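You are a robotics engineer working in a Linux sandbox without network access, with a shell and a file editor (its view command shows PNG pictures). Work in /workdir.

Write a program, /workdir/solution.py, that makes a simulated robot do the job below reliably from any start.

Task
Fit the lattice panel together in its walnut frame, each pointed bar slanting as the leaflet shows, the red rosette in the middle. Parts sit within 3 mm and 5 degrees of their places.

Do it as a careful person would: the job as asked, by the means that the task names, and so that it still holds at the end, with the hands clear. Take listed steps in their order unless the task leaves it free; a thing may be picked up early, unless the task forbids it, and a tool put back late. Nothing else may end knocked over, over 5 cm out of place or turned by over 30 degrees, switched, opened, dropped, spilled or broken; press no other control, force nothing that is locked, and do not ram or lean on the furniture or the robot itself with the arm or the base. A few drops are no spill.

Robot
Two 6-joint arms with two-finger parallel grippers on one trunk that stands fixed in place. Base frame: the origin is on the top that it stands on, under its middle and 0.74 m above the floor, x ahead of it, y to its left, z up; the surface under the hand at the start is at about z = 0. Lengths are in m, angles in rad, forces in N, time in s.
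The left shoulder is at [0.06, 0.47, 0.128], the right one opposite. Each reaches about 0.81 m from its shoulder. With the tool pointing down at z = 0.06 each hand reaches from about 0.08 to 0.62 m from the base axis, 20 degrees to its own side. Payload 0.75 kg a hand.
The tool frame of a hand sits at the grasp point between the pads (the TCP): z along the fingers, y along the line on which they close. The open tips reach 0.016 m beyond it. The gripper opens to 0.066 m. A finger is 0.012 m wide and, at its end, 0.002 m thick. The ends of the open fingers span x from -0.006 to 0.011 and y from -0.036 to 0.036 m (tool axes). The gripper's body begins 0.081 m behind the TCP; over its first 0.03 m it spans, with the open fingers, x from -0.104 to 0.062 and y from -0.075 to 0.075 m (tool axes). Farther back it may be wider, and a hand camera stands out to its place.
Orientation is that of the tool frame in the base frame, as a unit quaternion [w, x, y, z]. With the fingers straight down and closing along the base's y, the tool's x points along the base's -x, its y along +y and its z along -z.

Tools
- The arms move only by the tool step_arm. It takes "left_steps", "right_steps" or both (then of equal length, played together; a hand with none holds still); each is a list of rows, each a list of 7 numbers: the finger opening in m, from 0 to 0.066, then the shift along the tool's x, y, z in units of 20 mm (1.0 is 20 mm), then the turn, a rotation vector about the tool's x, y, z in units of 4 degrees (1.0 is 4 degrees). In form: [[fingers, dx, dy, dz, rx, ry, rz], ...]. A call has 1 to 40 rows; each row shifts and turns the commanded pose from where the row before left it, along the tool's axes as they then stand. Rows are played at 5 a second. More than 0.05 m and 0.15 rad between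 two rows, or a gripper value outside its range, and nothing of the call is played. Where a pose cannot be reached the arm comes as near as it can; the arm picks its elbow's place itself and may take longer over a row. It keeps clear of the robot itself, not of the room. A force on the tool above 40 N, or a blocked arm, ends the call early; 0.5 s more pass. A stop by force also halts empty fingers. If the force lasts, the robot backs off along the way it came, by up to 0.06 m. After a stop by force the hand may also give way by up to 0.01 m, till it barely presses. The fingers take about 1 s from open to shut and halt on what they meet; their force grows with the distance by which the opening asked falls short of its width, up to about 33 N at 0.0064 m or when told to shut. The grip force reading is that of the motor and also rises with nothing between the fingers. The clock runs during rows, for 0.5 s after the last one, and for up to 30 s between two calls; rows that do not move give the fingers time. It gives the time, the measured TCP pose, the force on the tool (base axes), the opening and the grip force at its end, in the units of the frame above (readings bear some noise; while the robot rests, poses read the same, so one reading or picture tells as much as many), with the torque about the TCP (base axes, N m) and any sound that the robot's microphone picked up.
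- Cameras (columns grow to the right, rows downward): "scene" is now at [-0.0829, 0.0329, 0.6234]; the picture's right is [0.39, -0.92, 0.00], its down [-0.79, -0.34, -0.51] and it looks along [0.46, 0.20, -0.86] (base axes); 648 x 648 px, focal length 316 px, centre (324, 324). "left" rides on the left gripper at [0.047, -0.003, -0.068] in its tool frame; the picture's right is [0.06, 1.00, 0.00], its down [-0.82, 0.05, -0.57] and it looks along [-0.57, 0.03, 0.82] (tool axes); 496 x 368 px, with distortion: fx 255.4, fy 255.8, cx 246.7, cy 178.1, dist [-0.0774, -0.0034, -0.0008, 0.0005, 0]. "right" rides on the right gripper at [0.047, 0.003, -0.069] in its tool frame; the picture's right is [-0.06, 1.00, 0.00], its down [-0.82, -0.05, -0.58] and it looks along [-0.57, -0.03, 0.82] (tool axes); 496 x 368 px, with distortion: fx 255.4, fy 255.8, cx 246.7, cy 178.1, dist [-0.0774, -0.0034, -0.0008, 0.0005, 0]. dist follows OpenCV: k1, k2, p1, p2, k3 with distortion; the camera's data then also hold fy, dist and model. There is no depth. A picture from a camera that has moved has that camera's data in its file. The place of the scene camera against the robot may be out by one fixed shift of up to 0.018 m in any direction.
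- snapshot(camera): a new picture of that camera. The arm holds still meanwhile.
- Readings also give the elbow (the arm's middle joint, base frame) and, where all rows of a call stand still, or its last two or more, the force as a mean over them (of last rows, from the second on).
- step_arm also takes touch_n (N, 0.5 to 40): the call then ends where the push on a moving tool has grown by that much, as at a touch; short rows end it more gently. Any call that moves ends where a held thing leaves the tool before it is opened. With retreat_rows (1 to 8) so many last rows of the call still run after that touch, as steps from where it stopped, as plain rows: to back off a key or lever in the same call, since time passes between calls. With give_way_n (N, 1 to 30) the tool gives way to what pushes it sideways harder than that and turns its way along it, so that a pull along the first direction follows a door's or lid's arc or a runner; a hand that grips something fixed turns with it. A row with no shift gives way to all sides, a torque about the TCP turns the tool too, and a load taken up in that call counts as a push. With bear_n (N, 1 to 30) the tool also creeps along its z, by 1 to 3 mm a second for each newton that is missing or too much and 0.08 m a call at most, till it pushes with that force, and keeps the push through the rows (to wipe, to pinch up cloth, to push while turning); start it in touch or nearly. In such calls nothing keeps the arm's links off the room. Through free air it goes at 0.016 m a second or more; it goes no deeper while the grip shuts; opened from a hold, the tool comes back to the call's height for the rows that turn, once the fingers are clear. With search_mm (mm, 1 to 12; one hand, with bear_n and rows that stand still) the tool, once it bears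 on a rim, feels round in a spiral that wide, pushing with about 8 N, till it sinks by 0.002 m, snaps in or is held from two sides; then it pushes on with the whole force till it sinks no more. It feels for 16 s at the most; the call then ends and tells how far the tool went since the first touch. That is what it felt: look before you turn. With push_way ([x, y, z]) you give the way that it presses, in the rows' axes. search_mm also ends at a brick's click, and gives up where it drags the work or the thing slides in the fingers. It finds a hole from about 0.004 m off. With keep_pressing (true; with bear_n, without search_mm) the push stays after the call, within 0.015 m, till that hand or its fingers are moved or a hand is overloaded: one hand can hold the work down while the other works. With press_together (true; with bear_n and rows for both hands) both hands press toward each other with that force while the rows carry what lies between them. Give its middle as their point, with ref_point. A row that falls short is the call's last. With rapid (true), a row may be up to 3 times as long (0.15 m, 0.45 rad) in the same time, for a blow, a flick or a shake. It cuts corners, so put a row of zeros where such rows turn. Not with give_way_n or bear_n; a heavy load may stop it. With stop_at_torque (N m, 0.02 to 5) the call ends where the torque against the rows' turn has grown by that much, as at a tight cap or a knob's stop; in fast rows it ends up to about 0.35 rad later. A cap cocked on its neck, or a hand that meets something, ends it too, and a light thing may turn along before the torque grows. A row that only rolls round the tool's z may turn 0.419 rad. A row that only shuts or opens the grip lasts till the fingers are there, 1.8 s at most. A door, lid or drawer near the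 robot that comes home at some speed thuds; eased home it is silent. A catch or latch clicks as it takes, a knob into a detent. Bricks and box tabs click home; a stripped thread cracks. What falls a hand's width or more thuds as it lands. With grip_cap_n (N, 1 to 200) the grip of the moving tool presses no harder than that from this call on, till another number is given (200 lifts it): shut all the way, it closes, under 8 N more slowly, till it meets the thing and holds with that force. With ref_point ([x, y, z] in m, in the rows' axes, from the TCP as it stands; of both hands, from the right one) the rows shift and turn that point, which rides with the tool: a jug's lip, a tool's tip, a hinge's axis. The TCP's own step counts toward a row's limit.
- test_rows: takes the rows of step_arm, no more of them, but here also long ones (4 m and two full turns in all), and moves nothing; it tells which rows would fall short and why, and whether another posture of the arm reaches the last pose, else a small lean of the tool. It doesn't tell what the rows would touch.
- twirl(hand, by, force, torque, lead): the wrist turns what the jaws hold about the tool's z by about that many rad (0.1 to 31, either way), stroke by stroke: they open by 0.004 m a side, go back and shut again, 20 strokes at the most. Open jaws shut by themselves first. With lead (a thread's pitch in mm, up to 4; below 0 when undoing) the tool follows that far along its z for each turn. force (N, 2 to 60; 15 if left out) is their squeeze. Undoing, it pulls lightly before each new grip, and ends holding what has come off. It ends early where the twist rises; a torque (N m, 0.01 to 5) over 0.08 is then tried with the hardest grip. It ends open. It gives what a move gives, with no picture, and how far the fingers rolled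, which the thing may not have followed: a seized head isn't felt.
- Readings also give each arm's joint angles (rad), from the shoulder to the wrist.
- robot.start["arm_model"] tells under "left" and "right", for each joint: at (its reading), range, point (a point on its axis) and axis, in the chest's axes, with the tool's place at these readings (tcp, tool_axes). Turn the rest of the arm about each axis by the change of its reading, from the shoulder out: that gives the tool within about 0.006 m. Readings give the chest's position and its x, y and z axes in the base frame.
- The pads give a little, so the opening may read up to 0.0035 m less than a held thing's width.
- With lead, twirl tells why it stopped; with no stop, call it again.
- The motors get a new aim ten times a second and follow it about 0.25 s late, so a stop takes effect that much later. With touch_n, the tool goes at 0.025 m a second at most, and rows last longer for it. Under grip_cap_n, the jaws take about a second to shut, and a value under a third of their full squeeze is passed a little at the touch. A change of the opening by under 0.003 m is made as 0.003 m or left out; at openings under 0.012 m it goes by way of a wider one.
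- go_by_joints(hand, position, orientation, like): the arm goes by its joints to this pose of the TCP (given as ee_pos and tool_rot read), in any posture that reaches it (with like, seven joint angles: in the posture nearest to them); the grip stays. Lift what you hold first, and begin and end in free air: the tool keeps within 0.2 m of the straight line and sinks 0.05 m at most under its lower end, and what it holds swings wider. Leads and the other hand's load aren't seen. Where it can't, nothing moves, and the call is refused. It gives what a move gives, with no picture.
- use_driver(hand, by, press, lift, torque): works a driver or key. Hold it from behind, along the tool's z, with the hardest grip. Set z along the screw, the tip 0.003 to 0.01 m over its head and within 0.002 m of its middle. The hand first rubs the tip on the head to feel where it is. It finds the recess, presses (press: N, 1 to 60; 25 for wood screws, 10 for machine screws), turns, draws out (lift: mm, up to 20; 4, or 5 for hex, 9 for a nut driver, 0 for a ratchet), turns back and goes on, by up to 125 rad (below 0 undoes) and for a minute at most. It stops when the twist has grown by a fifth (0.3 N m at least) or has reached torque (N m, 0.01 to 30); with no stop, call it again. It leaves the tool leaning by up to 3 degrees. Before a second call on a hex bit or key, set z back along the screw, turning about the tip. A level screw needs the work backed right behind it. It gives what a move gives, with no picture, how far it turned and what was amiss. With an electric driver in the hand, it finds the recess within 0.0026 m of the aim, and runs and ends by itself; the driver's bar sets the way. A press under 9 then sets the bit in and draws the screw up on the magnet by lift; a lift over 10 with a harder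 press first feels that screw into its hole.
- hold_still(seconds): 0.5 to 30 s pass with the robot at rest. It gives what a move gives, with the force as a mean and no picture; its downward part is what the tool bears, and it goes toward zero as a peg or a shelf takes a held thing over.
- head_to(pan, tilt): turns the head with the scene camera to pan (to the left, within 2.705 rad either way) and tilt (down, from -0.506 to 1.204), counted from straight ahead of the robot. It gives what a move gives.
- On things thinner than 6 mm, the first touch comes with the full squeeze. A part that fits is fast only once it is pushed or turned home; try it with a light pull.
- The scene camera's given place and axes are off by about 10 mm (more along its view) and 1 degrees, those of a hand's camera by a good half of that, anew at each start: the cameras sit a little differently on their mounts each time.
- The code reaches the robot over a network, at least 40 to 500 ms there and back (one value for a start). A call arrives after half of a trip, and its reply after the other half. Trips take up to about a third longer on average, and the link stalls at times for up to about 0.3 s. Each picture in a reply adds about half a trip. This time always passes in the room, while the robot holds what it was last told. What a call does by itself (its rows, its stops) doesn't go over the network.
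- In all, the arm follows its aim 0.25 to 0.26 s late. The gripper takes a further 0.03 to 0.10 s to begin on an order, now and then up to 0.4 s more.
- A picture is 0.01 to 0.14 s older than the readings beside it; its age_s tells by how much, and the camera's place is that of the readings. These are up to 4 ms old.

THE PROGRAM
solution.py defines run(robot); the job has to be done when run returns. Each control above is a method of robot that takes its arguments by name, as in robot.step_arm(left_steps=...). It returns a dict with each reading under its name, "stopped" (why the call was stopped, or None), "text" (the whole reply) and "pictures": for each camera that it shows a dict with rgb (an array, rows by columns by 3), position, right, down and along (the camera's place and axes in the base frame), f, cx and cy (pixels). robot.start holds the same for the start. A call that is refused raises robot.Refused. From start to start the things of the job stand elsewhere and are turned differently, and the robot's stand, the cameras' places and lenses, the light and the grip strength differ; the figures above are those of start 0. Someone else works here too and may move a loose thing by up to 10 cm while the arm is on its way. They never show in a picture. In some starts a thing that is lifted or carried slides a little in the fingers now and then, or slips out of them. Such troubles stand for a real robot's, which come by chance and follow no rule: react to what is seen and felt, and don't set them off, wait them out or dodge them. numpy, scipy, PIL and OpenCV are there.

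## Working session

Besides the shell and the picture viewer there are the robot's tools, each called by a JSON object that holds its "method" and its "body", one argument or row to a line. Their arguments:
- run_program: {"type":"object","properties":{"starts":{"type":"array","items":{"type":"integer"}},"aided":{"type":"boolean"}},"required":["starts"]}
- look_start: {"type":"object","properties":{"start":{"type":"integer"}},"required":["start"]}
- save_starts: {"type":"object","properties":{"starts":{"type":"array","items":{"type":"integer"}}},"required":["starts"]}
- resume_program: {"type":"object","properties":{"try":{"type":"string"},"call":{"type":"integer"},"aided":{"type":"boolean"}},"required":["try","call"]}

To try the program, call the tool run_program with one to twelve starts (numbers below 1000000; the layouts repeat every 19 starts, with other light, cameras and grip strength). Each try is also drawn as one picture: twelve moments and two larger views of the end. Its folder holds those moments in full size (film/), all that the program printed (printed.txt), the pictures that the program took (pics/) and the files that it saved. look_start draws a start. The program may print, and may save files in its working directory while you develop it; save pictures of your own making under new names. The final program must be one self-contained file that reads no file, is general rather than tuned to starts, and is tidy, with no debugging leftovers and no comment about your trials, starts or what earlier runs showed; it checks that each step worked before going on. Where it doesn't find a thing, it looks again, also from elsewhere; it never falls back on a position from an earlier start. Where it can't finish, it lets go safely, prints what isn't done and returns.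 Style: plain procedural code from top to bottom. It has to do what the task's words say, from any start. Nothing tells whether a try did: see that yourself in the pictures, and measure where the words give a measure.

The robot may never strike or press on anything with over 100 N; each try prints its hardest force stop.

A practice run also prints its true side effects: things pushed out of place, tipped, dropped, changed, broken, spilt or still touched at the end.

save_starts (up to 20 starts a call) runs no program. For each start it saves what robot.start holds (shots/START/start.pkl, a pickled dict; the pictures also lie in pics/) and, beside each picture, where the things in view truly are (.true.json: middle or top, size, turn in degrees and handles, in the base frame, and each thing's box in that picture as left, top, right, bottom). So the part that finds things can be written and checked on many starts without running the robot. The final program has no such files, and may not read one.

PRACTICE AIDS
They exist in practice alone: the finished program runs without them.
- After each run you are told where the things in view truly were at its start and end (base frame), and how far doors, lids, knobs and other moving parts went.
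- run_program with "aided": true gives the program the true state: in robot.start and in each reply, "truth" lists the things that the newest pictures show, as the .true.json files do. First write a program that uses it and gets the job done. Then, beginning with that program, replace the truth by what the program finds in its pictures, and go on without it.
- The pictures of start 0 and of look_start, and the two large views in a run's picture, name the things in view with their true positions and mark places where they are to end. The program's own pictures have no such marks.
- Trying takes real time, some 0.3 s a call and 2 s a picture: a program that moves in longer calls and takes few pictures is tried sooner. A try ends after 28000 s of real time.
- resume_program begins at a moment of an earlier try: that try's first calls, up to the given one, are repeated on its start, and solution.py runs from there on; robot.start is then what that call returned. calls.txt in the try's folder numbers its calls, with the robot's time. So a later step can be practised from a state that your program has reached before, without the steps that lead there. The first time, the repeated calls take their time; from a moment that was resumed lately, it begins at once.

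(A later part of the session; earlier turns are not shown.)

```bash
cd /workdir; mkdir -p v; python3 -c "
from PIL import Image
ims=[Image.open(f'shots/{i}/pics/000_scene.png') for i in range(19)]
for k in range(0,19,6):
    W=Image.new('RGB',(648*3,648*2))
    for j,im in enumerate(ims[k:k+6]): W.paste(im,((j%3)*648,(j//3)*648))
    W.save(f'v/m{k}.png')
im=ims[0].crop((110,80,560,460)).resize((1800,1520),Image.LANCZOS); im.save('v/z0.png')
"
python3 - <<'E'
import json,pickle
for i in range(19):
    th={}
    for c in ['scene','left','right']:
        for t in json.load(open(f'/workdir/shots/{i}/pics/000_{c}.true.json'))['things']:
            th[(t['name'],tuple(t['centre']))]=t
    d=pickle.load(open(f'/workdir/shots/{i}/start.pkl','rb'))
    print('---',i,d['left_ee_pos'],d['right_ee_pos'],d['head pan, tilt'],d['pictures']['scene']['position'],d['pictures']['scene']['f'],d['arm_model']['left']['point'][1], d['chest position'])
    for k,t in sorted(th.items()):
        print('  ',t['name'],t['centre'],t['size'],t['yaw'],t['tilt'])
E
```

```text
--- 0 [0.3407, 0.4195, 0.2893] [0.3949, -0.4692, 0.202] [0.403, 1.042] [-0.0829  0.0329  0.6234] 316.4 [0.06, 0.47, 0.0] [-0.0001, 0.0001, 0.1279]
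   checkered strip [0.3, -0.488, 0.009] [0.024, 0.192, 0.018] -90.0 0
   checkered strip [0.306, -0.43, 0.009] [0.024, 0.192, 0.018] 90.0 0
   notched maple strip [0.216, 0.636, 0.009] [0.193, 0.008, 0.018] -163.0 0
   notched maple strip [0.314, 0.429, 0.009] [0.193, 0.008, 0.018] 2.0 180
   notched maple strip [0.366, 0.378, 0.009] [0.193, 0.008, 0.018] 13.0 180
   notched maple strip [0.545, 0.456, 0.009] [0.193, 0.008, 0.018] 14.0 0
   pointed oak bar [0.141, -0.193, 0.009] [0.078, 0.008, 0.018] 133.0 0
   pointed oak bar [0.143, 0.194, 0.009] [0.078, 0.008, 0.018] -141.0 0
   pointed oak bar [0.151, 0.085, 0.009] [0.078, 0.008, 0.018] -89.0 0
   pointed oak bar [0.199, -0.065, 0.009] [0.078, 0.008, 0.018] 5.0 0
   pointed oak bar [0.328, -0.265, 0.009] [0.078, 0.008, 0.018] 171.0 0
   pointed oak bar [0.331, 0.003, 0.009] [0.078, 0.008, 0.018] 83.0 0
   pointed oak bar [0.441, -0.239, 0.009] [0.078, 0.008, 0.018] -169.0 0
   pointed oak bar [0.452, -0.001, 0.009] [0.078, 0.008, 0.018] -28.0 0
   red rosette [0.223, 0.516, 0.013] [0.055, 0.055, 0.026] -49.0 0
   walnut lattice frame [0.337, 0.203, 0.011] [0.216, 0.216, 0.022] 101.0 0
--- 1 [0.3473, 0.2864, 0.265] [0.3428, -0.0782, 0.2301] [0.22, 0.967] [-0.0717  0.0198  0.6299] 318.3 [0.06, 0.47, 0.0] [-0.0, -0.0, 0.1278]
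   leaflet [0.62, 0.269, 0.133] [0.42, 0.193, 0.265] -91.0 0
   notched maple strip [0.271, 0.4, 0.009] [0.193, 0.008, 0.018] -13.0 180
   notched maple strip [0.346, 0.312, 0.009] [0.193, 0.008, 0.018] 0.0 0
   notched maple strip [0.391, 0.469, 0.009] [0.193, 0.008, 0.018] -2.0 180
   notched maple strip [0.401, 0.349, 0.009] [0.193, 0.008, 0.018] -3.0 0
   pointed oak bar [0.213, 0.013, 0.009] [0.078, 0.008, 0.018] 10.0 0
   pointed oak bar [0.216, -0.263, 0.009] [0.078, 0.008, 0.018] 4.0 0
   pointed oak bar [0.281, -0.194, 0.009] [0.078, 0.008, 0.018] 17.0 0
   pointed oak bar [0.312, -0.012, 0.009] [0.078, 0.008, 0.018] 98.0 0
   pointed oak bar [0.372, -0.025, 0.009] [0.078, 0.008, 0.018] 142.0 0
   pointed oak bar [0.376, -0.255, 0.009] [0.078, 0.008, 0.018] 157.0 0
   pointed oak bar [0.434, -0.177, 0.009] [0.078, 0.008, 0.018] -173.0 0
   pointed oak bar [0.513, 0.012, 0.009] [0.078, 0.008, 0.018] -19.0 0
   red caul [0.305, -0.315, 0.015] [0.016, 0.192, 0.03] -90.0 0
   red rosette [0.411, 0.53, 0.013] [0.055, 0.055, 0.026] -147.0 0
   walnut lattice frame [0.305, 0.176, 0.011] [0.216, 0.216, 0.022] -86.0 0
--- 2 [0.3503, 0.0362, 0.2087] [0.2904, -0.3017, 0.3182] [-0.035, 1.154] [-0.0873 -0.0025  0.6147] 287.7 [0.06, 0.47, 0.0] [-0.0, 0.0001, 0.1279]
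   leaflet [0.592, 0.08, 0.133] [0.42, 0.193, 0.265] -91.0 0
   notched maple strip [0.217, 0.156, 0.009] [0.193, 0.008, 0.018] 8.0 0
   notched maple strip [0.254, 0.089, 0.009] [0.193, 0.008, 0.018] -173.0 0
   notched maple strip [0.321, 0.221, 0.009] [0.193, 0.008, 0.018] 0.0 180
   notched maple strip [0.349, 0.268, 0.009] [0.193, 0.008, 0.018] -13.0 180
   pointed oak bar [0.042, -0.26, 0.009] [0.078, 0.008, 0.018] 54.0 0
   pointed oak bar [0.128, -0.045, 0.009] [0.078, 0.008, 0.018] -166.0 0
   pointed oak bar [0.176, -0.127, 0.009] [0.078, 0.008, 0.018] 14.0 0
   pointed oak bar [0.254, -0.248, 0.009] [0.078, 0.008, 0.018] 34.0 0
   pointed oak bar [0.293, -0.335, 0.009] [0.078, 0.008, 0.018] 24.0 0
   pointed oak bar [0.422, -0.27, 0.009] [0.078, 0.008, 0.018] 41.0 0
   pointed oak bar [0.462, -0.453, 0.009] [0.078, 0.008, 0.018] 124.0 0
   pointed oak bar [0.539, -0.336, 0.009] [0.078, 0.008, 0.018] 158.0 0
   red caul [0.305, -0.515, 0.015] [0.016, 0.192, 0.03] -90.0 0
   red rosette [0.194, 0.357, 0.013] [0.055, 0.055, 0.026] -176.0 0
   walnut lattice frame [0.353, -0.079, 0.011] [0.216, 0.216, 0.022] -177.0 0
--- 3 [0.3958, 0.47, 0.2631] [0.3138, -0.4468, 0.2698] [-0.052, 1.175] [-0.0894 -0.0038  0.6131] 280.3 [0.06, 0.47, 0.0] [-0.0002, -0.0, 0.128]
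   checkered strip [0.305, -0.522, 0.009] [0.024, 0.192, 0.018] -90.0 0
   notched maple strip [0.138, 0.027, 0.009] [0.193, 0.008, 0.018] -79.0 0
   notched maple strip [0.35, 0.163, 0.009] [0.193, 0.008, 0.018] -13.0 180
   notched maple strip [0.355, 0.245, 0.009] [0.193, 0.008, 0.018] 7.0 180
   notched maple strip [0.359, 0.209, 0.009] [0.193, 0.008, 0.018] 0.0 0
   pointed oak bar [0.052, -0.233, 0.009] [0.078, 0.008, 0.018] -47.0 0
   pointed oak bar [0.21, -0.413, 0.009] [0.078, 0.008, 0.018] 30.0 0
   pointed oak bar [0.257, -0.294, 0.009] [0.078, 0.008, 0.018] -119.0 0
   pointed oak bar [0.26, -0.198, 0.009] [0.078, 0.008, 0.018] -47.0 0
   pointed oak bar [0.349, -0.205, 0.009] [0.078, 0.008, 0.018] 64.0 0
   pointed oak bar [0.354, -0.303, 0.009] [0.078, 0.008, 0.018] -127.0 0
   pointed oak bar [0.444, -0.247, 0.009] [0.078, 0.008, 0.018] 123.0 0
   pointed oak bar [0.461, -0.362, 0.009] [0.078, 0.008, 0.018] -174.0 0
   red caul [0.305, -0.465, 0.015] [0.016, 0.192, 0.03] -90.0 0
   red rosette [0.341, 0.403, 0.013] [0.055, 0.055, 0.026] -39.0 0
   walnut lattice frame [0.347, -0.002, 0.011] [0.216, 0.216, 0.022] -94.0 0
--- 4 [0.3301, 0.1259, 0.2352] [0.3351, -0.1058, 0.2094] [0.188, 0.965] [-0.071  0.017  0.63 ] 242.1 [0.06, 0.47, 0.0] [-0.0001, 0.0, 0.128]
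   leaflet [0.616, 0.053, 0.133] [0.42, 0.193, 0.265] -90.0 0
   notched maple strip [0.163, 0.23, 0.009] [0.193, 0.008, 0.018] -92.0 0
   notched maple strip [0.292, 0.261, 0.009] [0.193, 0.008, 0.018] 3.0 0
   notched maple strip [0.343, 0.394, 0.009] [0.193, 0.008, 0.018] -5.0 180
   notched maple strip [0.371, 0.344, 0.009] [0.193, 0.008, 0.018] 5.0 180
   pointed oak bar [0.134, -0.074, 0.009] [0.078, 0.008, 0.018] 89.0 0
   pointed oak bar [0.138, -0.246, 0.009] [0.078, 0.008, 0.018] -156.0 0
   pointed oak bar [0.141, 0.078, 0.009] [0.078, 0.008, 0.018] -38.0 0
   pointed oak bar [0.268, -0.246, 0.009] [0.078, 0.008, 0.018] 75.0 0
   pointed oak bar [0.278, -0.116, 0.009] [0.078, 0.008, 0.018] 104.0 0
   pointed oak bar [0.329, -0.236, 0.009] [0.078, 0.008, 0.018] -100.0 0
   pointed oak bar [0.411, -0.168, 0.009] [0.078, 0.008, 0.018] -146.0 0
   pointed oak bar [0.43, -0.053, 0.009] [0.078, 0.008, 0.018] -10.0 0
   red caul [0.305, -0.365, 0.015] [0.016, 0.192, 0.03] -90.0 0
   red rosette [0.216, 0.486, 0.013] [0.055, 0.055, 0.026] -171.0 0
   walnut lattice frame [0.362, 0.126, 0.011] [0.216, 0.216, 0.022] -88.0 0
--- 5 [0.351, 0.0396, 0.2128] [0.3669, -0.1979, 0.2115] [0.073, 0.969] [-0.0699  0.0066  0.6297] 317.9 [0.06, 0.47, 0.0] [0.0001, 0.0, 0.128]
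   leaflet [0.608, 0.027, 0.133] [0.42, 0.193, 0.265] -87.0 0
   notched maple strip [0.291, 0.215, 0.009] [0.193, 0.008, 0.018] 173.0 0
   notched maple strip [0.3, 0.258, 0.009] [0.193, 0.008, 0.018] 2.0 0
   notched maple strip [0.348, 0.307, 0.009] [0.193, 0.008, 0.018] 7.0 180
   notched maple strip [0.384, 0.357, 0.009] [0.193, 0.008, 0.018] 3.0 180
   pointed oak bar [0.188, -0.17, 0.009] [0.078, 0.008, 0.018] 75.0 0
   pointed oak bar [0.211, -0.346, 0.009] [0.078, 0.008, 0.018] -147.0 0
   pointed oak bar [0.315, -0.231, 0.009] [0.078, 0.008, 0.018] 103.0 0
   pointed oak bar [0.368, -0.098, 0.009] [0.078, 0.008, 0.018] -67.0 0
   pointed oak bar [0.399, 0.131, 0.009] [0.078, 0.008, 0.018] 60.0 0
   pointed oak bar [0.407, -0.193, 0.009] [0.078, 0.008, 0.018] -156.0 0
   pointed oak bar [0.451, 0.007, 0.009] [0.078, 0.008, 0.018] 61.0 0
   pointed oak bar [0.504, -0.263, 0.009] [0.078, 0.008, 0.018] -47.0 0
   red caul [0.305, -0.415, 0.015] [0.016, 0.192, 0.03] -90.0 0
   red rosette [0.301, 0.455, 0.013] [0.055, 0.055, 0.026] -151.0 0
   walnut lattice frame [0.207, 0.037, 0.011] [0.216, 0.216, 0.022] 171.0 0
--- 6 [0.3281, 0.1285, 0.2096] [0.3615, -0.2084, 0.2105] [0.084, 0.977] [-0.0708  0.0076  0.6289] 279.6 [0.06, 0.47, 0.0] [0.0, 0.0001, 0.1281]
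   leaflet [0.606, 0.04, 0.133] [0.42, 0.193, 0.265] -91.0 0
   notched maple strip [0.305, 0.227, 0.009] [0.193, 0.008, 0.018] 1.0 0
   notched maple strip [0.322, 0.37, 0.009] [0.193, 0.008, 0.018] -8.0 180
   notched maple strip [0.323, 0.305, 0.009] [0.193, 0.008, 0.018] 5.0 180
   notched maple strip [0.352, 0.269, 0.009] [0.193, 0.008, 0.018] 0.0 0
   pointed oak bar [0.109, -0.142, 0.009] [0.078, 0.008, 0.018] -66.0 0
   pointed oak bar [0.151, 0.001, 0.009] [0.078, 0.008, 0.018] 47.0 0
   pointed oak bar [0.169, -0.328, 0.009] [0.078, 0.008, 0.018] 9.0 0
   pointed oak bar [0.263, -0.09, 0.009] [0.078, 0.008, 0.018] -46.0 0
   pointed oak bar [0.283, -0.247, 0.009] [0.078, 0.008, 0.018] -6.0 0
   pointed oak bar [0.334, -0.337, 0.009] [0.078, 0.008, 0.018] -52.0 0
   pointed oak bar [0.368, -0.094, 0.009] [0.078, 0.008, 0.018] 140.0 0
   pointed oak bar [0.411, -0.213, 0.009] [0.078, 0.008, 0.018] 178.0 0
   red caul [0.305, -0.415, 0.015] [0.016, 0.192, 0.03] -90.0 0
   red rosette [0.242, 0.454, 0.013] [0.055, 0.055, 0.026] 83.0 0
   walnut lattice frame [0.366, 0.077, 0.011] [0.216, 0.216, 0.022] -92.0 0
--- 7 [0.3383, 0.1001, 0.2531] [0.3056, -0.1774, 0.2803] [0.11, 1.066] [-0.0791  0.009   0.6214] 334.7 [0.06, 0.47, 0.0] [0.0001, -0.0001, 0.1279]
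   leaflet [0.6, 0.013, 0.133] [0.42, 0.193, 0.265] -93.0 0
   notched maple strip [0.293, 0.361, 0.009] [0.193, 0.008, 0.018] 5.0 180
   notched maple strip [0.335, 0.295, 0.009] [0.193, 0.008, 0.018] 0.0 180
   notched maple strip [0.35, 0.247, 0.009] [0.193, 0.008, 0.018] 0.0 0
   notched maple strip [0.364, 0.214, 0.009] [0.193, 0.008, 0.018] 179.0 0
   pointed oak bar [0.151, -0.043, 0.009] [0.078, 0.008, 0.018] -163.0 0
   pointed oak bar [0.213, -0.282, 0.009] [0.078, 0.008, 0.018] -138.0 0
   pointed oak bar [0.284, -0.154, 0.009] [0.078, 0.008, 0.018] 4.0 0
   pointed oak bar [0.308, -0.071, 0.009] [0.078, 0.008, 0.018] -178.0 0
   pointed oak bar [0.372, -0.214, 0.009] [0.078, 0.008, 0.018] -7.0 0
   pointed oak bar [0.385, -0.281, 0.009] [0.078, 0.008, 0.018] -53.0 0
   pointed oak bar [0.425, -0.362, 0.009] [0.078, 0.008, 0.018] -34.0 0
   pointed oak bar [0.44, -0.125, 0.009] [0.078, 0.008, 0.018] 124.0 0
   red caul [0.305, -0.415, 0.015] [0.016, 0.192, 0.03] -90.0 0
   red rosette [0.24, 0.427, 0.013] [0.055, 0.055, 0.026] 81.0 0
   walnut lattice frame [0.358, 0.07, 0.011] [0.216, 0.216, 0.022] -96.0 0
--- 8 [0.3413, 0.0879, 0.2085] [0.3663, -0.1994, 0.2101] [0.077, 1.199] [-0.0922  0.0053  0.6114] 242.4 [0.06, 0.47, 0.0] [-0.0001, 0.0001, 0.1281]
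   leaflet [0.61, 0.021, 0.133] [0.42, 0.193, 0.265] -94.0 0
   notched maple strip [0.307, 0.235, 0.009] [0.193, 0.008, 0.018] 16.0 0
   notched maple strip [0.33, 0.345, 0.009] [0.193, 0.008, 0.018] 0.0 180
   notched maple strip [0.332, 0.303, 0.009] [0.193, 0.008, 0.018] 8.0 180
   notched maple strip [0.436, 0.396, 0.009] [0.193, 0.008, 0.018] -172.0 0
   pointed oak bar [0.121, -0.165, 0.009] [0.078, 0.008, 0.018] 170.0 0
   pointed oak bar [0.128, -0.296, 0.009] [0.078, 0.008, 0.018] -16.0 0
   pointed oak bar [0.177, 0.142, 0.009] [0.078, 0.008, 0.018] -61.0 0
   pointed oak bar [0.248, -0.08, 0.009] [0.078, 0.008, 0.018] -176.0 0
   pointed oak bar [0.268, -0.244, 0.009] [0.078, 0.008, 0.018] -162.0 0
   pointed oak bar [0.378, -0.326, 0.009] [0.078, 0.008, 0.018] 49.0 0
   pointed oak bar [0.416, -0.224, 0.009] [0.078, 0.008, 0.018] 161.0 0
   pointed oak bar [0.462, -0.121, 0.009] [0.078, 0.008, 0.018] 96.0 0
   red caul [0.305, -0.415, 0.015] [0.016, 0.192, 0.03] -90.0 0
   red rosette [0.374, 0.473, 0.013] [0.055, 0.055, 0.026] 112.0 0
   walnut lattice frame [0.346, 0.061, 0.011] [0.216, 0.216, 0.022] -87.0 0
--- 9 [0.3952, 0.4713, 0.2436] [0.3202, -0.2685, 0.2507] [-0.115, 1.089] [-0.0814 -0.0092  0.6195] 271.1 [0.06, 0.47, 0.0] [0.0001, -0.0001, 0.1279]
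   leaflet [0.62, -0.094, 0.133] [0.42, 0.193, 0.265] -91.0 0
   notched maple strip [0.284, 0.253, 0.009] [0.193, 0.008, 0.018] -3.0 180
   notched maple strip [0.312, 0.207, 0.009] [0.193, 0.008, 0.018] 0.0 180
   notched maple strip [0.414, 0.034, 0.009] [0.193, 0.008, 0.018] -137.0 0
   notched maple strip [0.424, 0.16, 0.009] [0.193, 0.008, 0.018] 5.0 0
   pointed oak bar [0.11, -0.242, 0.009] [0.078, 0.008, 0.018] -8.0 0
   pointed oak bar [0.218, -0.439, 0.009] [0.078, 0.008, 0.018] -175.0 0
   pointed oak bar [0.244, -0.338, 0.009] [0.078, 0.008, 0.018] -34.0 0
   pointed oak bar [0.345, -0.226, 0.009] [0.078, 0.008, 0.018] -97.0 0
   pointed oak bar [0.369, -0.415, 0.009] [0.078, 0.008, 0.018] 8.0 0
   pointed oak bar [0.4, -0.104, 0.009] [0.078, 0.008, 0.018] -22.0 0
   pointed oak bar [0.432, -0.396, 0.009] [0.078, 0.008, 0.018] -88.0 0
   pointed oak bar [0.483, -0.282, 0.009] [0.078, 0.008, 0.018] -64.0 0
   red caul [0.305, -0.515, 0.015] [0.016, 0.192, 0.03] -90.0 0
   red rosette [0.385, 0.33, 0.013] [0.055, 0.055, 0.026] -33.0 0
   walnut lattice frame [0.208, -0.06, 0.011] [0.216, 0.216, 0.022] -180.0 0
--- 10 [0.3038, 0.1821, 0.2937] [0.334, -0.108, 0.2092] [0.124, 1.04] [-0.0768  0.0104  0.6235] 259.7 [0.06, 0.47, 0.0] [-0.0001, 0.0, 0.128]
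   leaflet [0.603, 0.06, 0.133] [0.42, 0.193, 0.265] -90.0 0
   notched maple strip [0.263, 0.207, 0.009] [0.193, 0.008, 0.018] -167.0 0
   notched maple strip [0.298, 0.291, 0.009] [0.193, 0.008, 0.018] -1.0 180
   notched maple strip [0.334, 0.257, 0.009] [0.193, 0.008, 0.018] -1.0 0
   notched maple strip [0.334, 0.382, 0.009] [0.193, 0.008, 0.018] -34.0 180
   pointed oak bar [0.122, -0.113, 0.009] [0.078, 0.008, 0.018] 59.0 0
   pointed oak bar [0.159, 0.067, 0.009] [0.078, 0.008, 0.018] 128.0 0
   pointed oak bar [0.242, -0.262, 0.009] [0.078, 0.008, 0.018] -122.0 0
   pointed oak bar [0.29, -0.097, 0.009] [0.078, 0.008, 0.018] 2.0 0
   pointed oak bar [0.303, -0.33, 0.009] [0.078, 0.008, 0.018] 179.0 0
   pointed oak bar [0.325, -0.179, 0.009] [0.078, 0.008, 0.018] -116.0 0
   pointed oak bar [0.395, -0.176, 0.009] [0.078, 0.008, 0.018] -117.0 0
   pointed oak bar [0.541, -0.258, 0.009] [0.078, 0.008, 0.018] 81.0 0
   red caul [0.305, -0.415, 0.015] [0.016, 0.192, 0.03] -90.0 0
   red rosette [0.512, 0.447, 0.013] [0.055, 0.055, 0.026] -178.0 0
   walnut lattice frame [0.374, 0.041, 0.011] [0.216, 0.216, 0.022] -87.0 0
--- 11 [0.2909, 0.2012, 0.2886] [0.3418, -0.0798, 0.2088] [0.243, 1.075] [-0.0818  0.0193  0.6206] 328.2 [0.06, 0.47, 0.0] [-0.0003, 0.0001, 0.128]
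   leaflet [0.573, 0.272, 0.133] [0.42, 0.193, 0.265] -89.0 0
   notched maple strip [0.206, 0.291, 0.009] [0.193, 0.008, 0.018] -180.0 0
   notched maple strip [0.29, 0.345, 0.009] [0.193, 0.008, 0.018] -17.0 0
   notched maple strip [0.305, 0.467, 0.009] [0.193, 0.008, 0.018] 15.0 180
   notched maple strip [0.36, 0.416, 0.009] [0.193, 0.008, 0.018] 1.0 180
   pointed oak bar [0.077, -0.109, 0.009] [0.078, 0.008, 0.018] -128.0 0
   pointed oak bar [0.136, 0.141, 0.009] [0.078, 0.008, 0.018] -39.0 0
   pointed oak bar [0.155, -0.272, 0.009] [0.078, 0.008, 0.018] 119.0 0
   pointed oak bar [0.23, -0.113, 0.009] [0.078, 0.008, 0.018] 87.0 0
   pointed oak bar [0.301, -0.035, 0.009] [0.078, 0.008, 0.018] 2.0 0
   pointed oak bar [0.318, -0.238, 0.009] [0.078, 0.008, 0.018] -106.0 0
   pointed oak bar [0.349, -0.109, 0.009] [0.078, 0.008, 0.018] 117.0 0
   pointed oak bar [0.499, -0.019, 0.009] [0.078, 0.008, 0.018] 93.0 0
   red caul [0.305, -0.315, 0.015] [0.016, 0.192, 0.03] -90.0 0
   red rosette [0.345, 0.581, 0.013] [0.055, 0.055, 0.026] 110.0 0
   walnut lattice frame [0.33, 0.15, 0.011] [0.216, 0.216, 0.022] -90.0 0
--- 12 [0.2929, 0.1988, 0.2791] [0.3448, -0.0676, 0.2084] [0.349, 1.117] [-0.0882  0.0263  0.6174] 261.9 [0.06, 0.47, 0.0] [-0.0001, -0.0001, 0.1281]
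   leaflet [0.606, 0.15, 0.133] [0.42, 0.193, 0.265] -89.0 0
   notched maple strip [0.252, 0.39, 0.009] [0.193, 0.008, 0.018] -2.0 180
   notched maple strip [0.283, 0.454, 0.009] [0.193, 0.008, 0.018] 4.0 180
   notched maple strip [0.338, 0.279, 0.009] [0.193, 0.008, 0.018] 0.0 0
   notched maple strip [0.383, 0.314, 0.009] [0.193, 0.008, 0.018] 5.0 0
   pointed oak bar [0.06, -0.077, 0.009] [0.078, 0.008, 0.018] -152.0 0
   pointed oak bar [0.141, 0.082, 0.009] [0.078, 0.008, 0.018] -127.0 0
   pointed oak bar [0.168, 0.168, 0.009] [0.078, 0.008, 0.018] -159.0 0
   pointed oak bar [0.19, -0.1, 0.009] [0.078, 0.008, 0.018] -88.0 0
   pointed oak bar [0.306, -0.02, 0.009] [0.078, 0.008, 0.018] -9.0 0
   pointed oak bar [0.366, -0.151, 0.009] [0.078, 0.008, 0.018] 67.0 0
   pointed oak bar [0.433, -0.009, 0.009] [0.078, 0.008, 0.018] -43.0 0
   pointed oak bar [0.47, -0.131, 0.009] [0.078, 0.008, 0.018] -34.0 0
   red caul [0.305, -0.315, 0.015] [0.016, 0.192, 0.03] -90.0 0
   red rosette [0.503, 0.486, 0.013] [0.055, 0.055, 0.026] 129.0 0
   walnut lattice frame [0.33, 0.15, 0.011] [0.216, 0.216, 0.022] -90.0 0
--- 13 [0.3367, 0.1051, 0.2097] [0.327, -0.1296, 0.2107] [0.073, 1.131] [-0.0852  0.0056  0.6162] 307.8 [0.06, 0.47, 0.0] [0.0002, 0.0002, 0.1279]
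   leaflet [0.599, 0.116, 0.133] [0.42, 0.193, 0.265] -84.0 0
   notched maple strip [0.253, 0.233, 0.009] [0.193, 0.008, 0.018] 7.0 0
   notched maple strip [0.268, 0.299, 0.009] [0.193, 0.008, 0.018] -6.0 180
   notched maple strip [0.288, 0.372, 0.009] [0.193, 0.008, 0.018] 2.0 180
   notched maple strip [0.291, 0.185, 0.009] [0.193, 0.008, 0.018] 179.0 0
   pointed oak bar [0.101, 0.043, 0.009] [0.078, 0.008, 0.018] 2.0 0
   pointed oak bar [0.154, -0.171, 0.009] [0.078, 0.008, 0.018] -103.0 0
   pointed oak bar [0.192, 0.031, 0.009] [0.078, 0.008, 0.018] 73.0 0
   pointed oak bar [0.228, -0.208, 0.009] [0.078, 0.008, 0.018] 150.0 0
   pointed oak bar [0.266, -0.33, 0.009] [0.078, 0.008, 0.018] -19.0 0
   pointed oak bar [0.356, -0.293, 0.009] [0.078, 0.008, 0.018] 131.0 0
   pointed oak bar [0.416, -0.126, 0.009] [0.078, 0.008, 0.018] -51.0 0
   pointed oak bar [0.446, -0.21, 0.009] [0.078, 0.008, 0.018] -140.0 0
   red caul [0.305, -0.415, 0.015] [0.016, 0.192, 0.03] -90.0 0
   red rosette [0.383, 0.431, 0.013] [0.055, 0.055, 0.026] -108.0 0
   walnut lattice frame [0.341, 0.041, 0.011] [0.216, 0.216, 0.022] 1.0 0
--- 14 [0.3266, 0.1362, 0.2529] [0.3147, -0.1583, 0.2637] [0.098, 1.038] [-0.0765  0.0083  0.6236] 275.0 [0.06, 0.47, 0.0] [0.0001, -0.0, 0.1281]
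   leaflet [0.585, -0.024, 0.133] [0.42, 0.193, 0.265] -94.0 0
   notched maple strip [0.302, 0.205, 0.009] [0.193, 0.008, 0.018] -2.0 0
   notched maple strip [0.307, 0.288, 0.009] [0.193, 0.008, 0.018] 2.0 180
   notched maple strip [0.312, 0.343, 0.009] [0.193, 0.008, 0.018] -10.0 180
   notched maple strip [0.351, 0.24, 0.009] [0.193, 0.008, 0.018] -176.0 0
   pointed oak bar [0.135, -0.111, 0.009] [0.078, 0.008, 0.018] 156.0 0
   pointed oak bar [0.165, -0.007, 0.009] [0.078, 0.008, 0.018] 56.0 0
   pointed oak bar [0.204, -0.178, 0.009] [0.078, 0.008, 0.018] 0.0 0
   pointed oak bar [0.214, -0.245, 0.009] [0.078, 0.008, 0.018] 67.0 0
   pointed oak bar [0.263, -0.31, 0.009] [0.078, 0.008, 0.018] 172.0 0
   pointed oak bar [0.335, -0.214, 0.009] [0.078, 0.008, 0.018] -90.0 0
   pointed oak bar [0.4, -0.145, 0.009] [0.078, 0.008, 0.018] 0.0 0
   pointed oak bar [0.447, -0.263, 0.009] [0.078, 0.008, 0.018] -175.0 0
   red caul [0.305, -0.415, 0.015] [0.016, 0.192, 0.03] -90.0 0
   red rosette [0.366, 0.431, 0.013] [0.055, 0.055, 0.026] 156.0 0
   walnut lattice frame [0.343, 0.061, 0.011] [0.216, 0.216, 0.022] -84.0 0
--- 15 [0.329, 0.1264, 0.2109] [0.3321, -0.1161, 0.2109] [0.192, 1.094] [-0.0827  0.015   0.6191] 255.4 [0.06, 0.47, 0.0] [0.0001, -0.0001, 0.128]
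   leaflet [0.607, 0.13, 0.133] [0.42, 0.193, 0.265] -93.0 0
   notched maple strip [0.107, 0.151, 0.009] [0.193, 0.008, 0.018] -121.0 0
   notched maple strip [0.35, 0.307, 0.009] [0.193, 0.008, 0.018] 4.0 0
   notched maple strip [0.36, 0.356, 0.009] [0.193, 0.008, 0.018] 9.0 180
   notched maple strip [0.366, 0.434, 0.009] [0.193, 0.008, 0.018] 1.0 180
   pointed oak bar [0.086, -0.133, 0.009] [0.078, 0.008, 0.018] 163.0 0
   pointed oak bar [0.102, 0.006, 0.009] [0.078, 0.008, 0.018] 146.0 0
   pointed oak bar [0.198, 0.053, 0.009] [0.078, 0.008, 0.018] -110.0 0
   pointed oak bar [0.256, -0.245, 0.009] [0.078, 0.008, 0.018] 7.0 0
   pointed oak bar [0.271, -0.17, 0.009] [0.078, 0.008, 0.018] -127.0 0
   pointed oak bar [0.372, -0.306, 0.009] [0.078, 0.008, 0.018] 25.0 0
   pointed oak bar [0.372, -0.027, 0.009] [0.078, 0.008, 0.018] 171.0 0
   pointed oak bar [0.483, -0.143, 0.009] [0.078, 0.008, 0.018] 141.0 0
   red caul [0.305, -0.365, 0.015] [0.016, 0.192, 0.03] -90.0 0
   red rosette [0.217, 0.463, 0.013] [0.055, 0.055, 0.026] -85.0 0
   walnut lattice frame [0.359, 0.156, 0.011] [0.216, 0.216, 0.022] -81.0 0
--- 16 [0.3307, 0.1225, 0.2102] [0.3086, -0.1716, 0.2705] [0.063, 1.031] [-0.0754  0.0053  0.6243] 276.6 [0.06, 0.47, 0.0] [0.0001, 0.0, 0.128]
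   leaflet [0.607, 0.026, 0.133] [0.42, 0.193, 0.265] -90.0 0
   notched maple strip [0.302, 0.202, 0.009] [0.193, 0.008, 0.018] 8.0 0
   notched maple strip [0.337, 0.344, 0.009] [0.193, 0.008, 0.018] -3.0 180
   notched maple strip [0.368, 0.399, 0.009] [0.193, 0.008, 0.018] -3.0 0
   notched maple strip [0.458, 0.288, 0.009] [0.193, 0.008, 0.018] 16.0 180
   pointed oak bar [0.127, -0.024, 0.009] [0.078, 0.008, 0.018] 55.0 0
   pointed oak bar [0.139, -0.258, 0.009] [0.078, 0.008, 0.018] 43.0 0
   pointed oak bar [0.186, 0.028, 0.009] [0.078, 0.008, 0.018] -108.0 0
   pointed oak bar [0.247, -0.165, 0.009] [0.078, 0.008, 0.018] 177.0 0
   pointed oak bar [0.297, -0.214, 0.009] [0.078, 0.008, 0.018] 6.0 0
   pointed oak bar [0.317, -0.281, 0.009] [0.078, 0.008, 0.018] 34.0 0
   pointed oak bar [0.359, -0.156, 0.009] [0.078, 0.008, 0.018] -140.0 0
   pointed oak bar [0.424, -0.317, 0.009] [0.078, 0.008, 0.018] -121.0 0
   red caul [0.305, -0.415, 0.015] [0.016, 0.192, 0.03] -90.0 0
   red rosette [0.167, 0.333, 0.013] [0.055, 0.055, 0.026] 64.0 0
   walnut lattice frame [0.365, 0.039, 0.011] [0.216, 0.216, 0.022] 170.0 0
--- 17 [0.3955, 0.4685, 0.2338] [0.3213, -0.4812, 0.241] [-0.031, 1.052] [-0.0774 -0.0026  0.6224] 286.4 [0.06, 0.47, 0.0] [0.0001, 0.0001, 0.1282]
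   checkered strip [0.305, -0.572, 0.009] [0.024, 0.192, 0.018] -90.0 0
   notched maple strip [0.168, -0.077, 0.009] [0.193, 0.008, 0.018] 99.0 0
   notched maple strip [0.317, 0.203, 0.009] [0.193, 0.008, 0.018] 6.0 180
   notched maple strip [0.33, 0.245, 0.009] [0.193, 0.008, 0.018] 0.0 180
   notched maple strip [0.337, 0.361, 0.009] [0.193, 0.008, 0.018] 66.0 0
   pointed oak bar [0.198, -0.452, 0.009] [0.078, 0.008, 0.018] -24.0 0
   pointed oak bar [0.202, -0.361, 0.009] [0.078, 0.008, 0.018] -171.0 0
   pointed oak bar [0.25, -0.299, 0.009] [0.078, 0.008, 0.018] -125.0 0
   pointed oak bar [0.299, -0.193, 0.009] [0.078, 0.008, 0.018] -44.0 0
   pointed oak bar [0.327, -0.388, 0.009] [0.078, 0.008, 0.018] 166.0 0
   pointed oak bar [0.336, -0.264, 0.009] [0.078, 0.008, 0.018] 1.0 0
   pointed oak bar [0.412, -0.318, 0.009] [0.078, 0.008, 0.018] 35.0 0
   pointed oak bar [0.417, -0.163, 0.009] [0.078, 0.008, 0.018] -125.0 0
   red caul [0.305, -0.515, 0.015] [0.016, 0.192, 0.03] -90.0 0
   red rosette [0.104, 0.304, 0.013] [0.055, 0.055, 0.026] 99.0 0
   walnut lattice frame [0.345, 0.04, 0.011] [0.216, 0.216, 0.022] 89.0 0
--- 18 [0.3482, 0.0549, 0.2083] [0.3011, -0.1851, 0.2695] [0.003, 1.056] [-7.750e-02  3.000e-04  6.222e-01] 323.7 [0.06, 0.47, 0.0] [0.0001, 0.0002, 0.128]
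   leaflet [0.615, -0.022, 0.133] [0.42, 0.193, 0.265] -89.0 0
   notched maple strip [0.165, 0.187, 0.009] [0.193, 0.008, 0.018] 114.0 0
   notched maple strip [0.362, 0.249, 0.009] [0.193, 0.008, 0.018] -8.0 180
   notched maple strip [0.372, 0.2, 0.009] [0.193, 0.008, 0.018] 0.0 0
   notched maple strip [0.439, 0.314, 0.009] [0.193, 0.008, 0.018] -13.0 180
   pointed oak bar [0.103, -0.11, 0.009] [0.078, 0.008, 0.018] 59.0 0
   pointed oak bar [0.123, 0.039, 0.009] [0.078, 0.008, 0.018] 18.0 0
   pointed oak bar [0.14, -0.332, 0.009] [0.078, 0.008, 0.018] -137.0 0
   pointed oak bar [0.219, -0.206, 0.009] [0.078, 0.008, 0.018] 127.0 0
   pointed oak bar [0.279, -0.326, 0.009] [0.078, 0.008, 0.018] -146.0 0
   pointed oak bar [0.297, -0.127, 0.009] [0.078, 0.008, 0.018] -4.0 0
   pointed oak bar [0.317, -0.209, 0.009] [0.078, 0.008, 0.018] -1.0 0
   pointed oak bar [0.414, -0.18, 0.009] [0.078, 0.008, 0.018] 28.0 0
   red caul [0.305, -0.465, 0.015] [0.016, 0.192, 0.03] -90.0 0
   red rosette [0.396, 0.421, 0.013] [0.055, 0.055, 0.026] 77.0 0
   walnut lattice frame [0.346, 0.007, 0.011] [0.216, 0.216, 0.022] -92.0 0
```

View /workdir/v/m0.png

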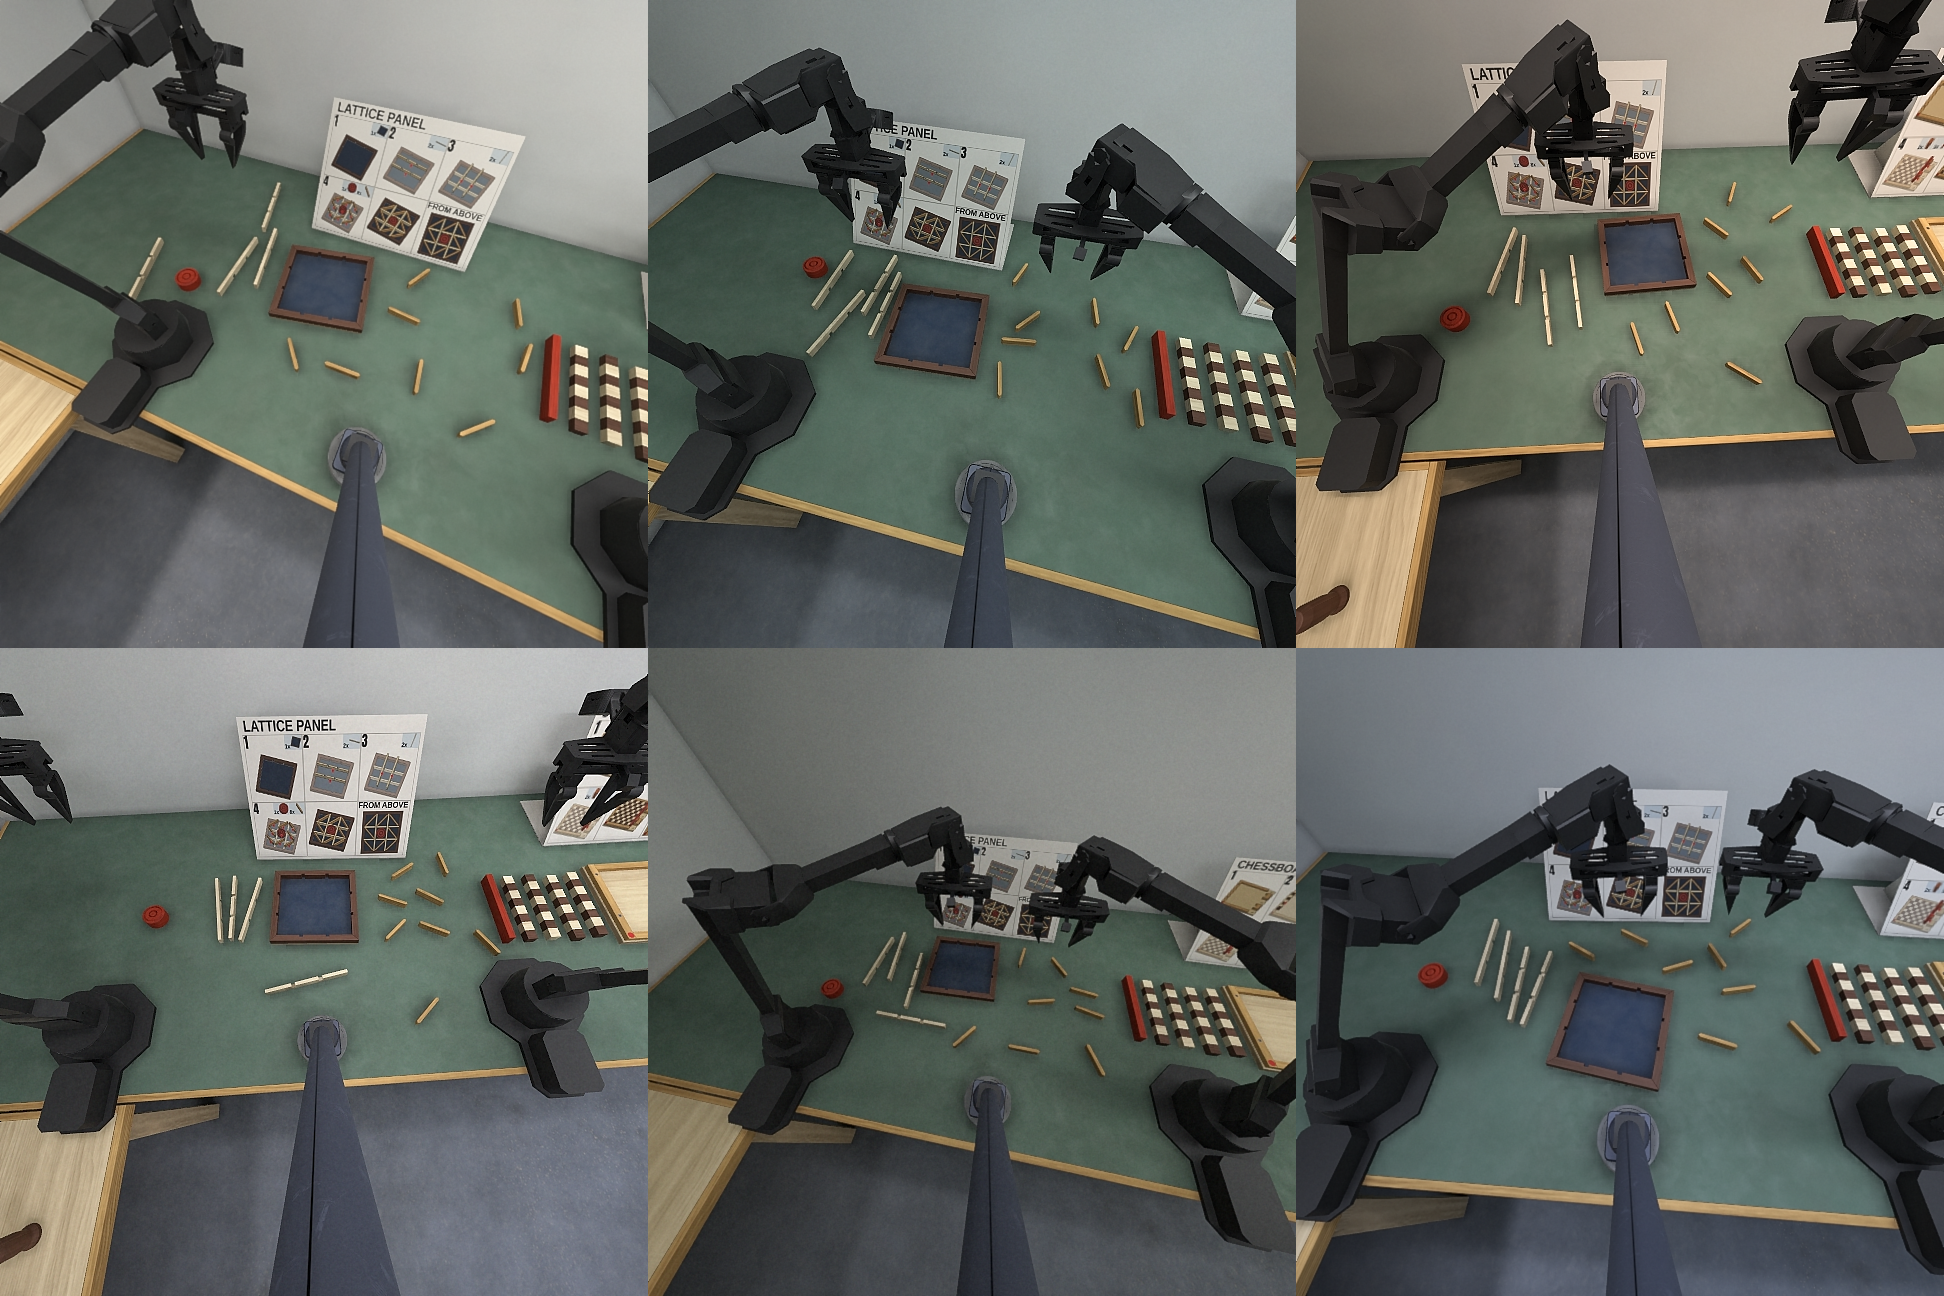

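View /workdir/v/z0.png

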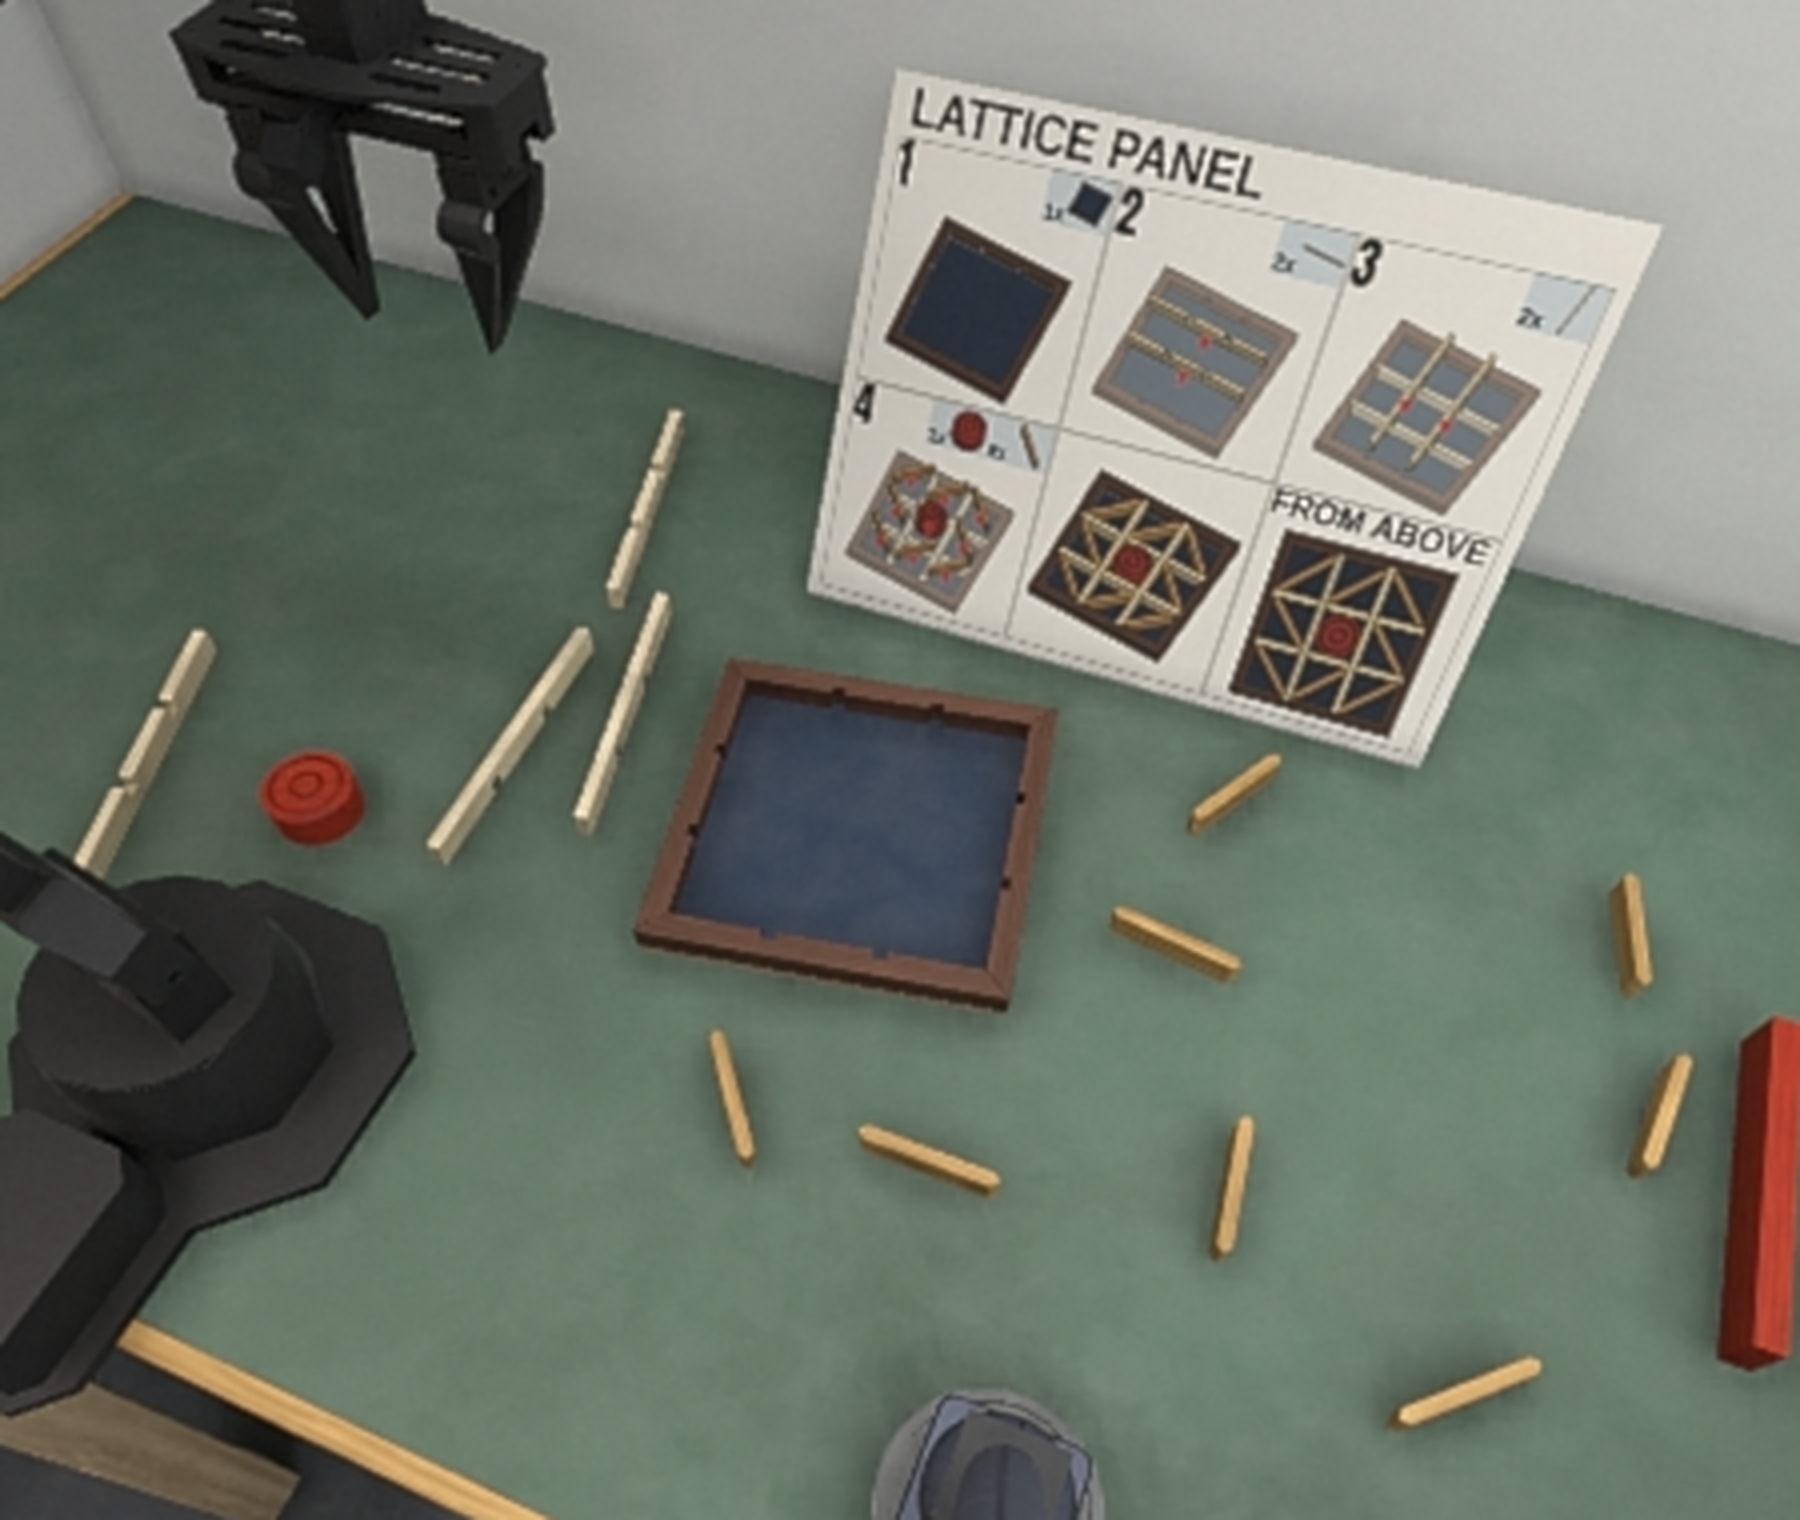

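```bash
cd /workdir; python3 - <<'E'
import json,pickle,numpy as np
from PIL import Image
W=Image.new('RGB',(5*400,4*400))
for i in range(19):
    d=pickle.load(open(f'/workdir/shots/{i}/start.pkl','rb'))
    p=d['pictures']['scene']
    th={}
    for c in ['scene','left','right']:
        for t in json.load(open(f'/workdir/shots/{i}/pics/000_{c}.true.json'))['things']:
            th[t['name']]=t
    c=th['leaflet']['centre'] if 'leaflet' in th else [0.6,th['walnut lattice frame']['centre'][1],0.133]
    v=np.array(c)-p['position']
    u=p['cx']+p['f']*v@p['right']/(v@p['along']); w=p['cy']+p['f']*v@p['down']/(v@p['along'])
    im=Image.fromarray(p['rgb']).crop((int(u-110),int(w-100),int(u+110),int(w+120))).resize((400,400),Image.LANCZOS)
    W.paste(im,((i%5)*400,(i//5)*400))
W.save('v/leaf.png')
E
```

```text
(no output)
```

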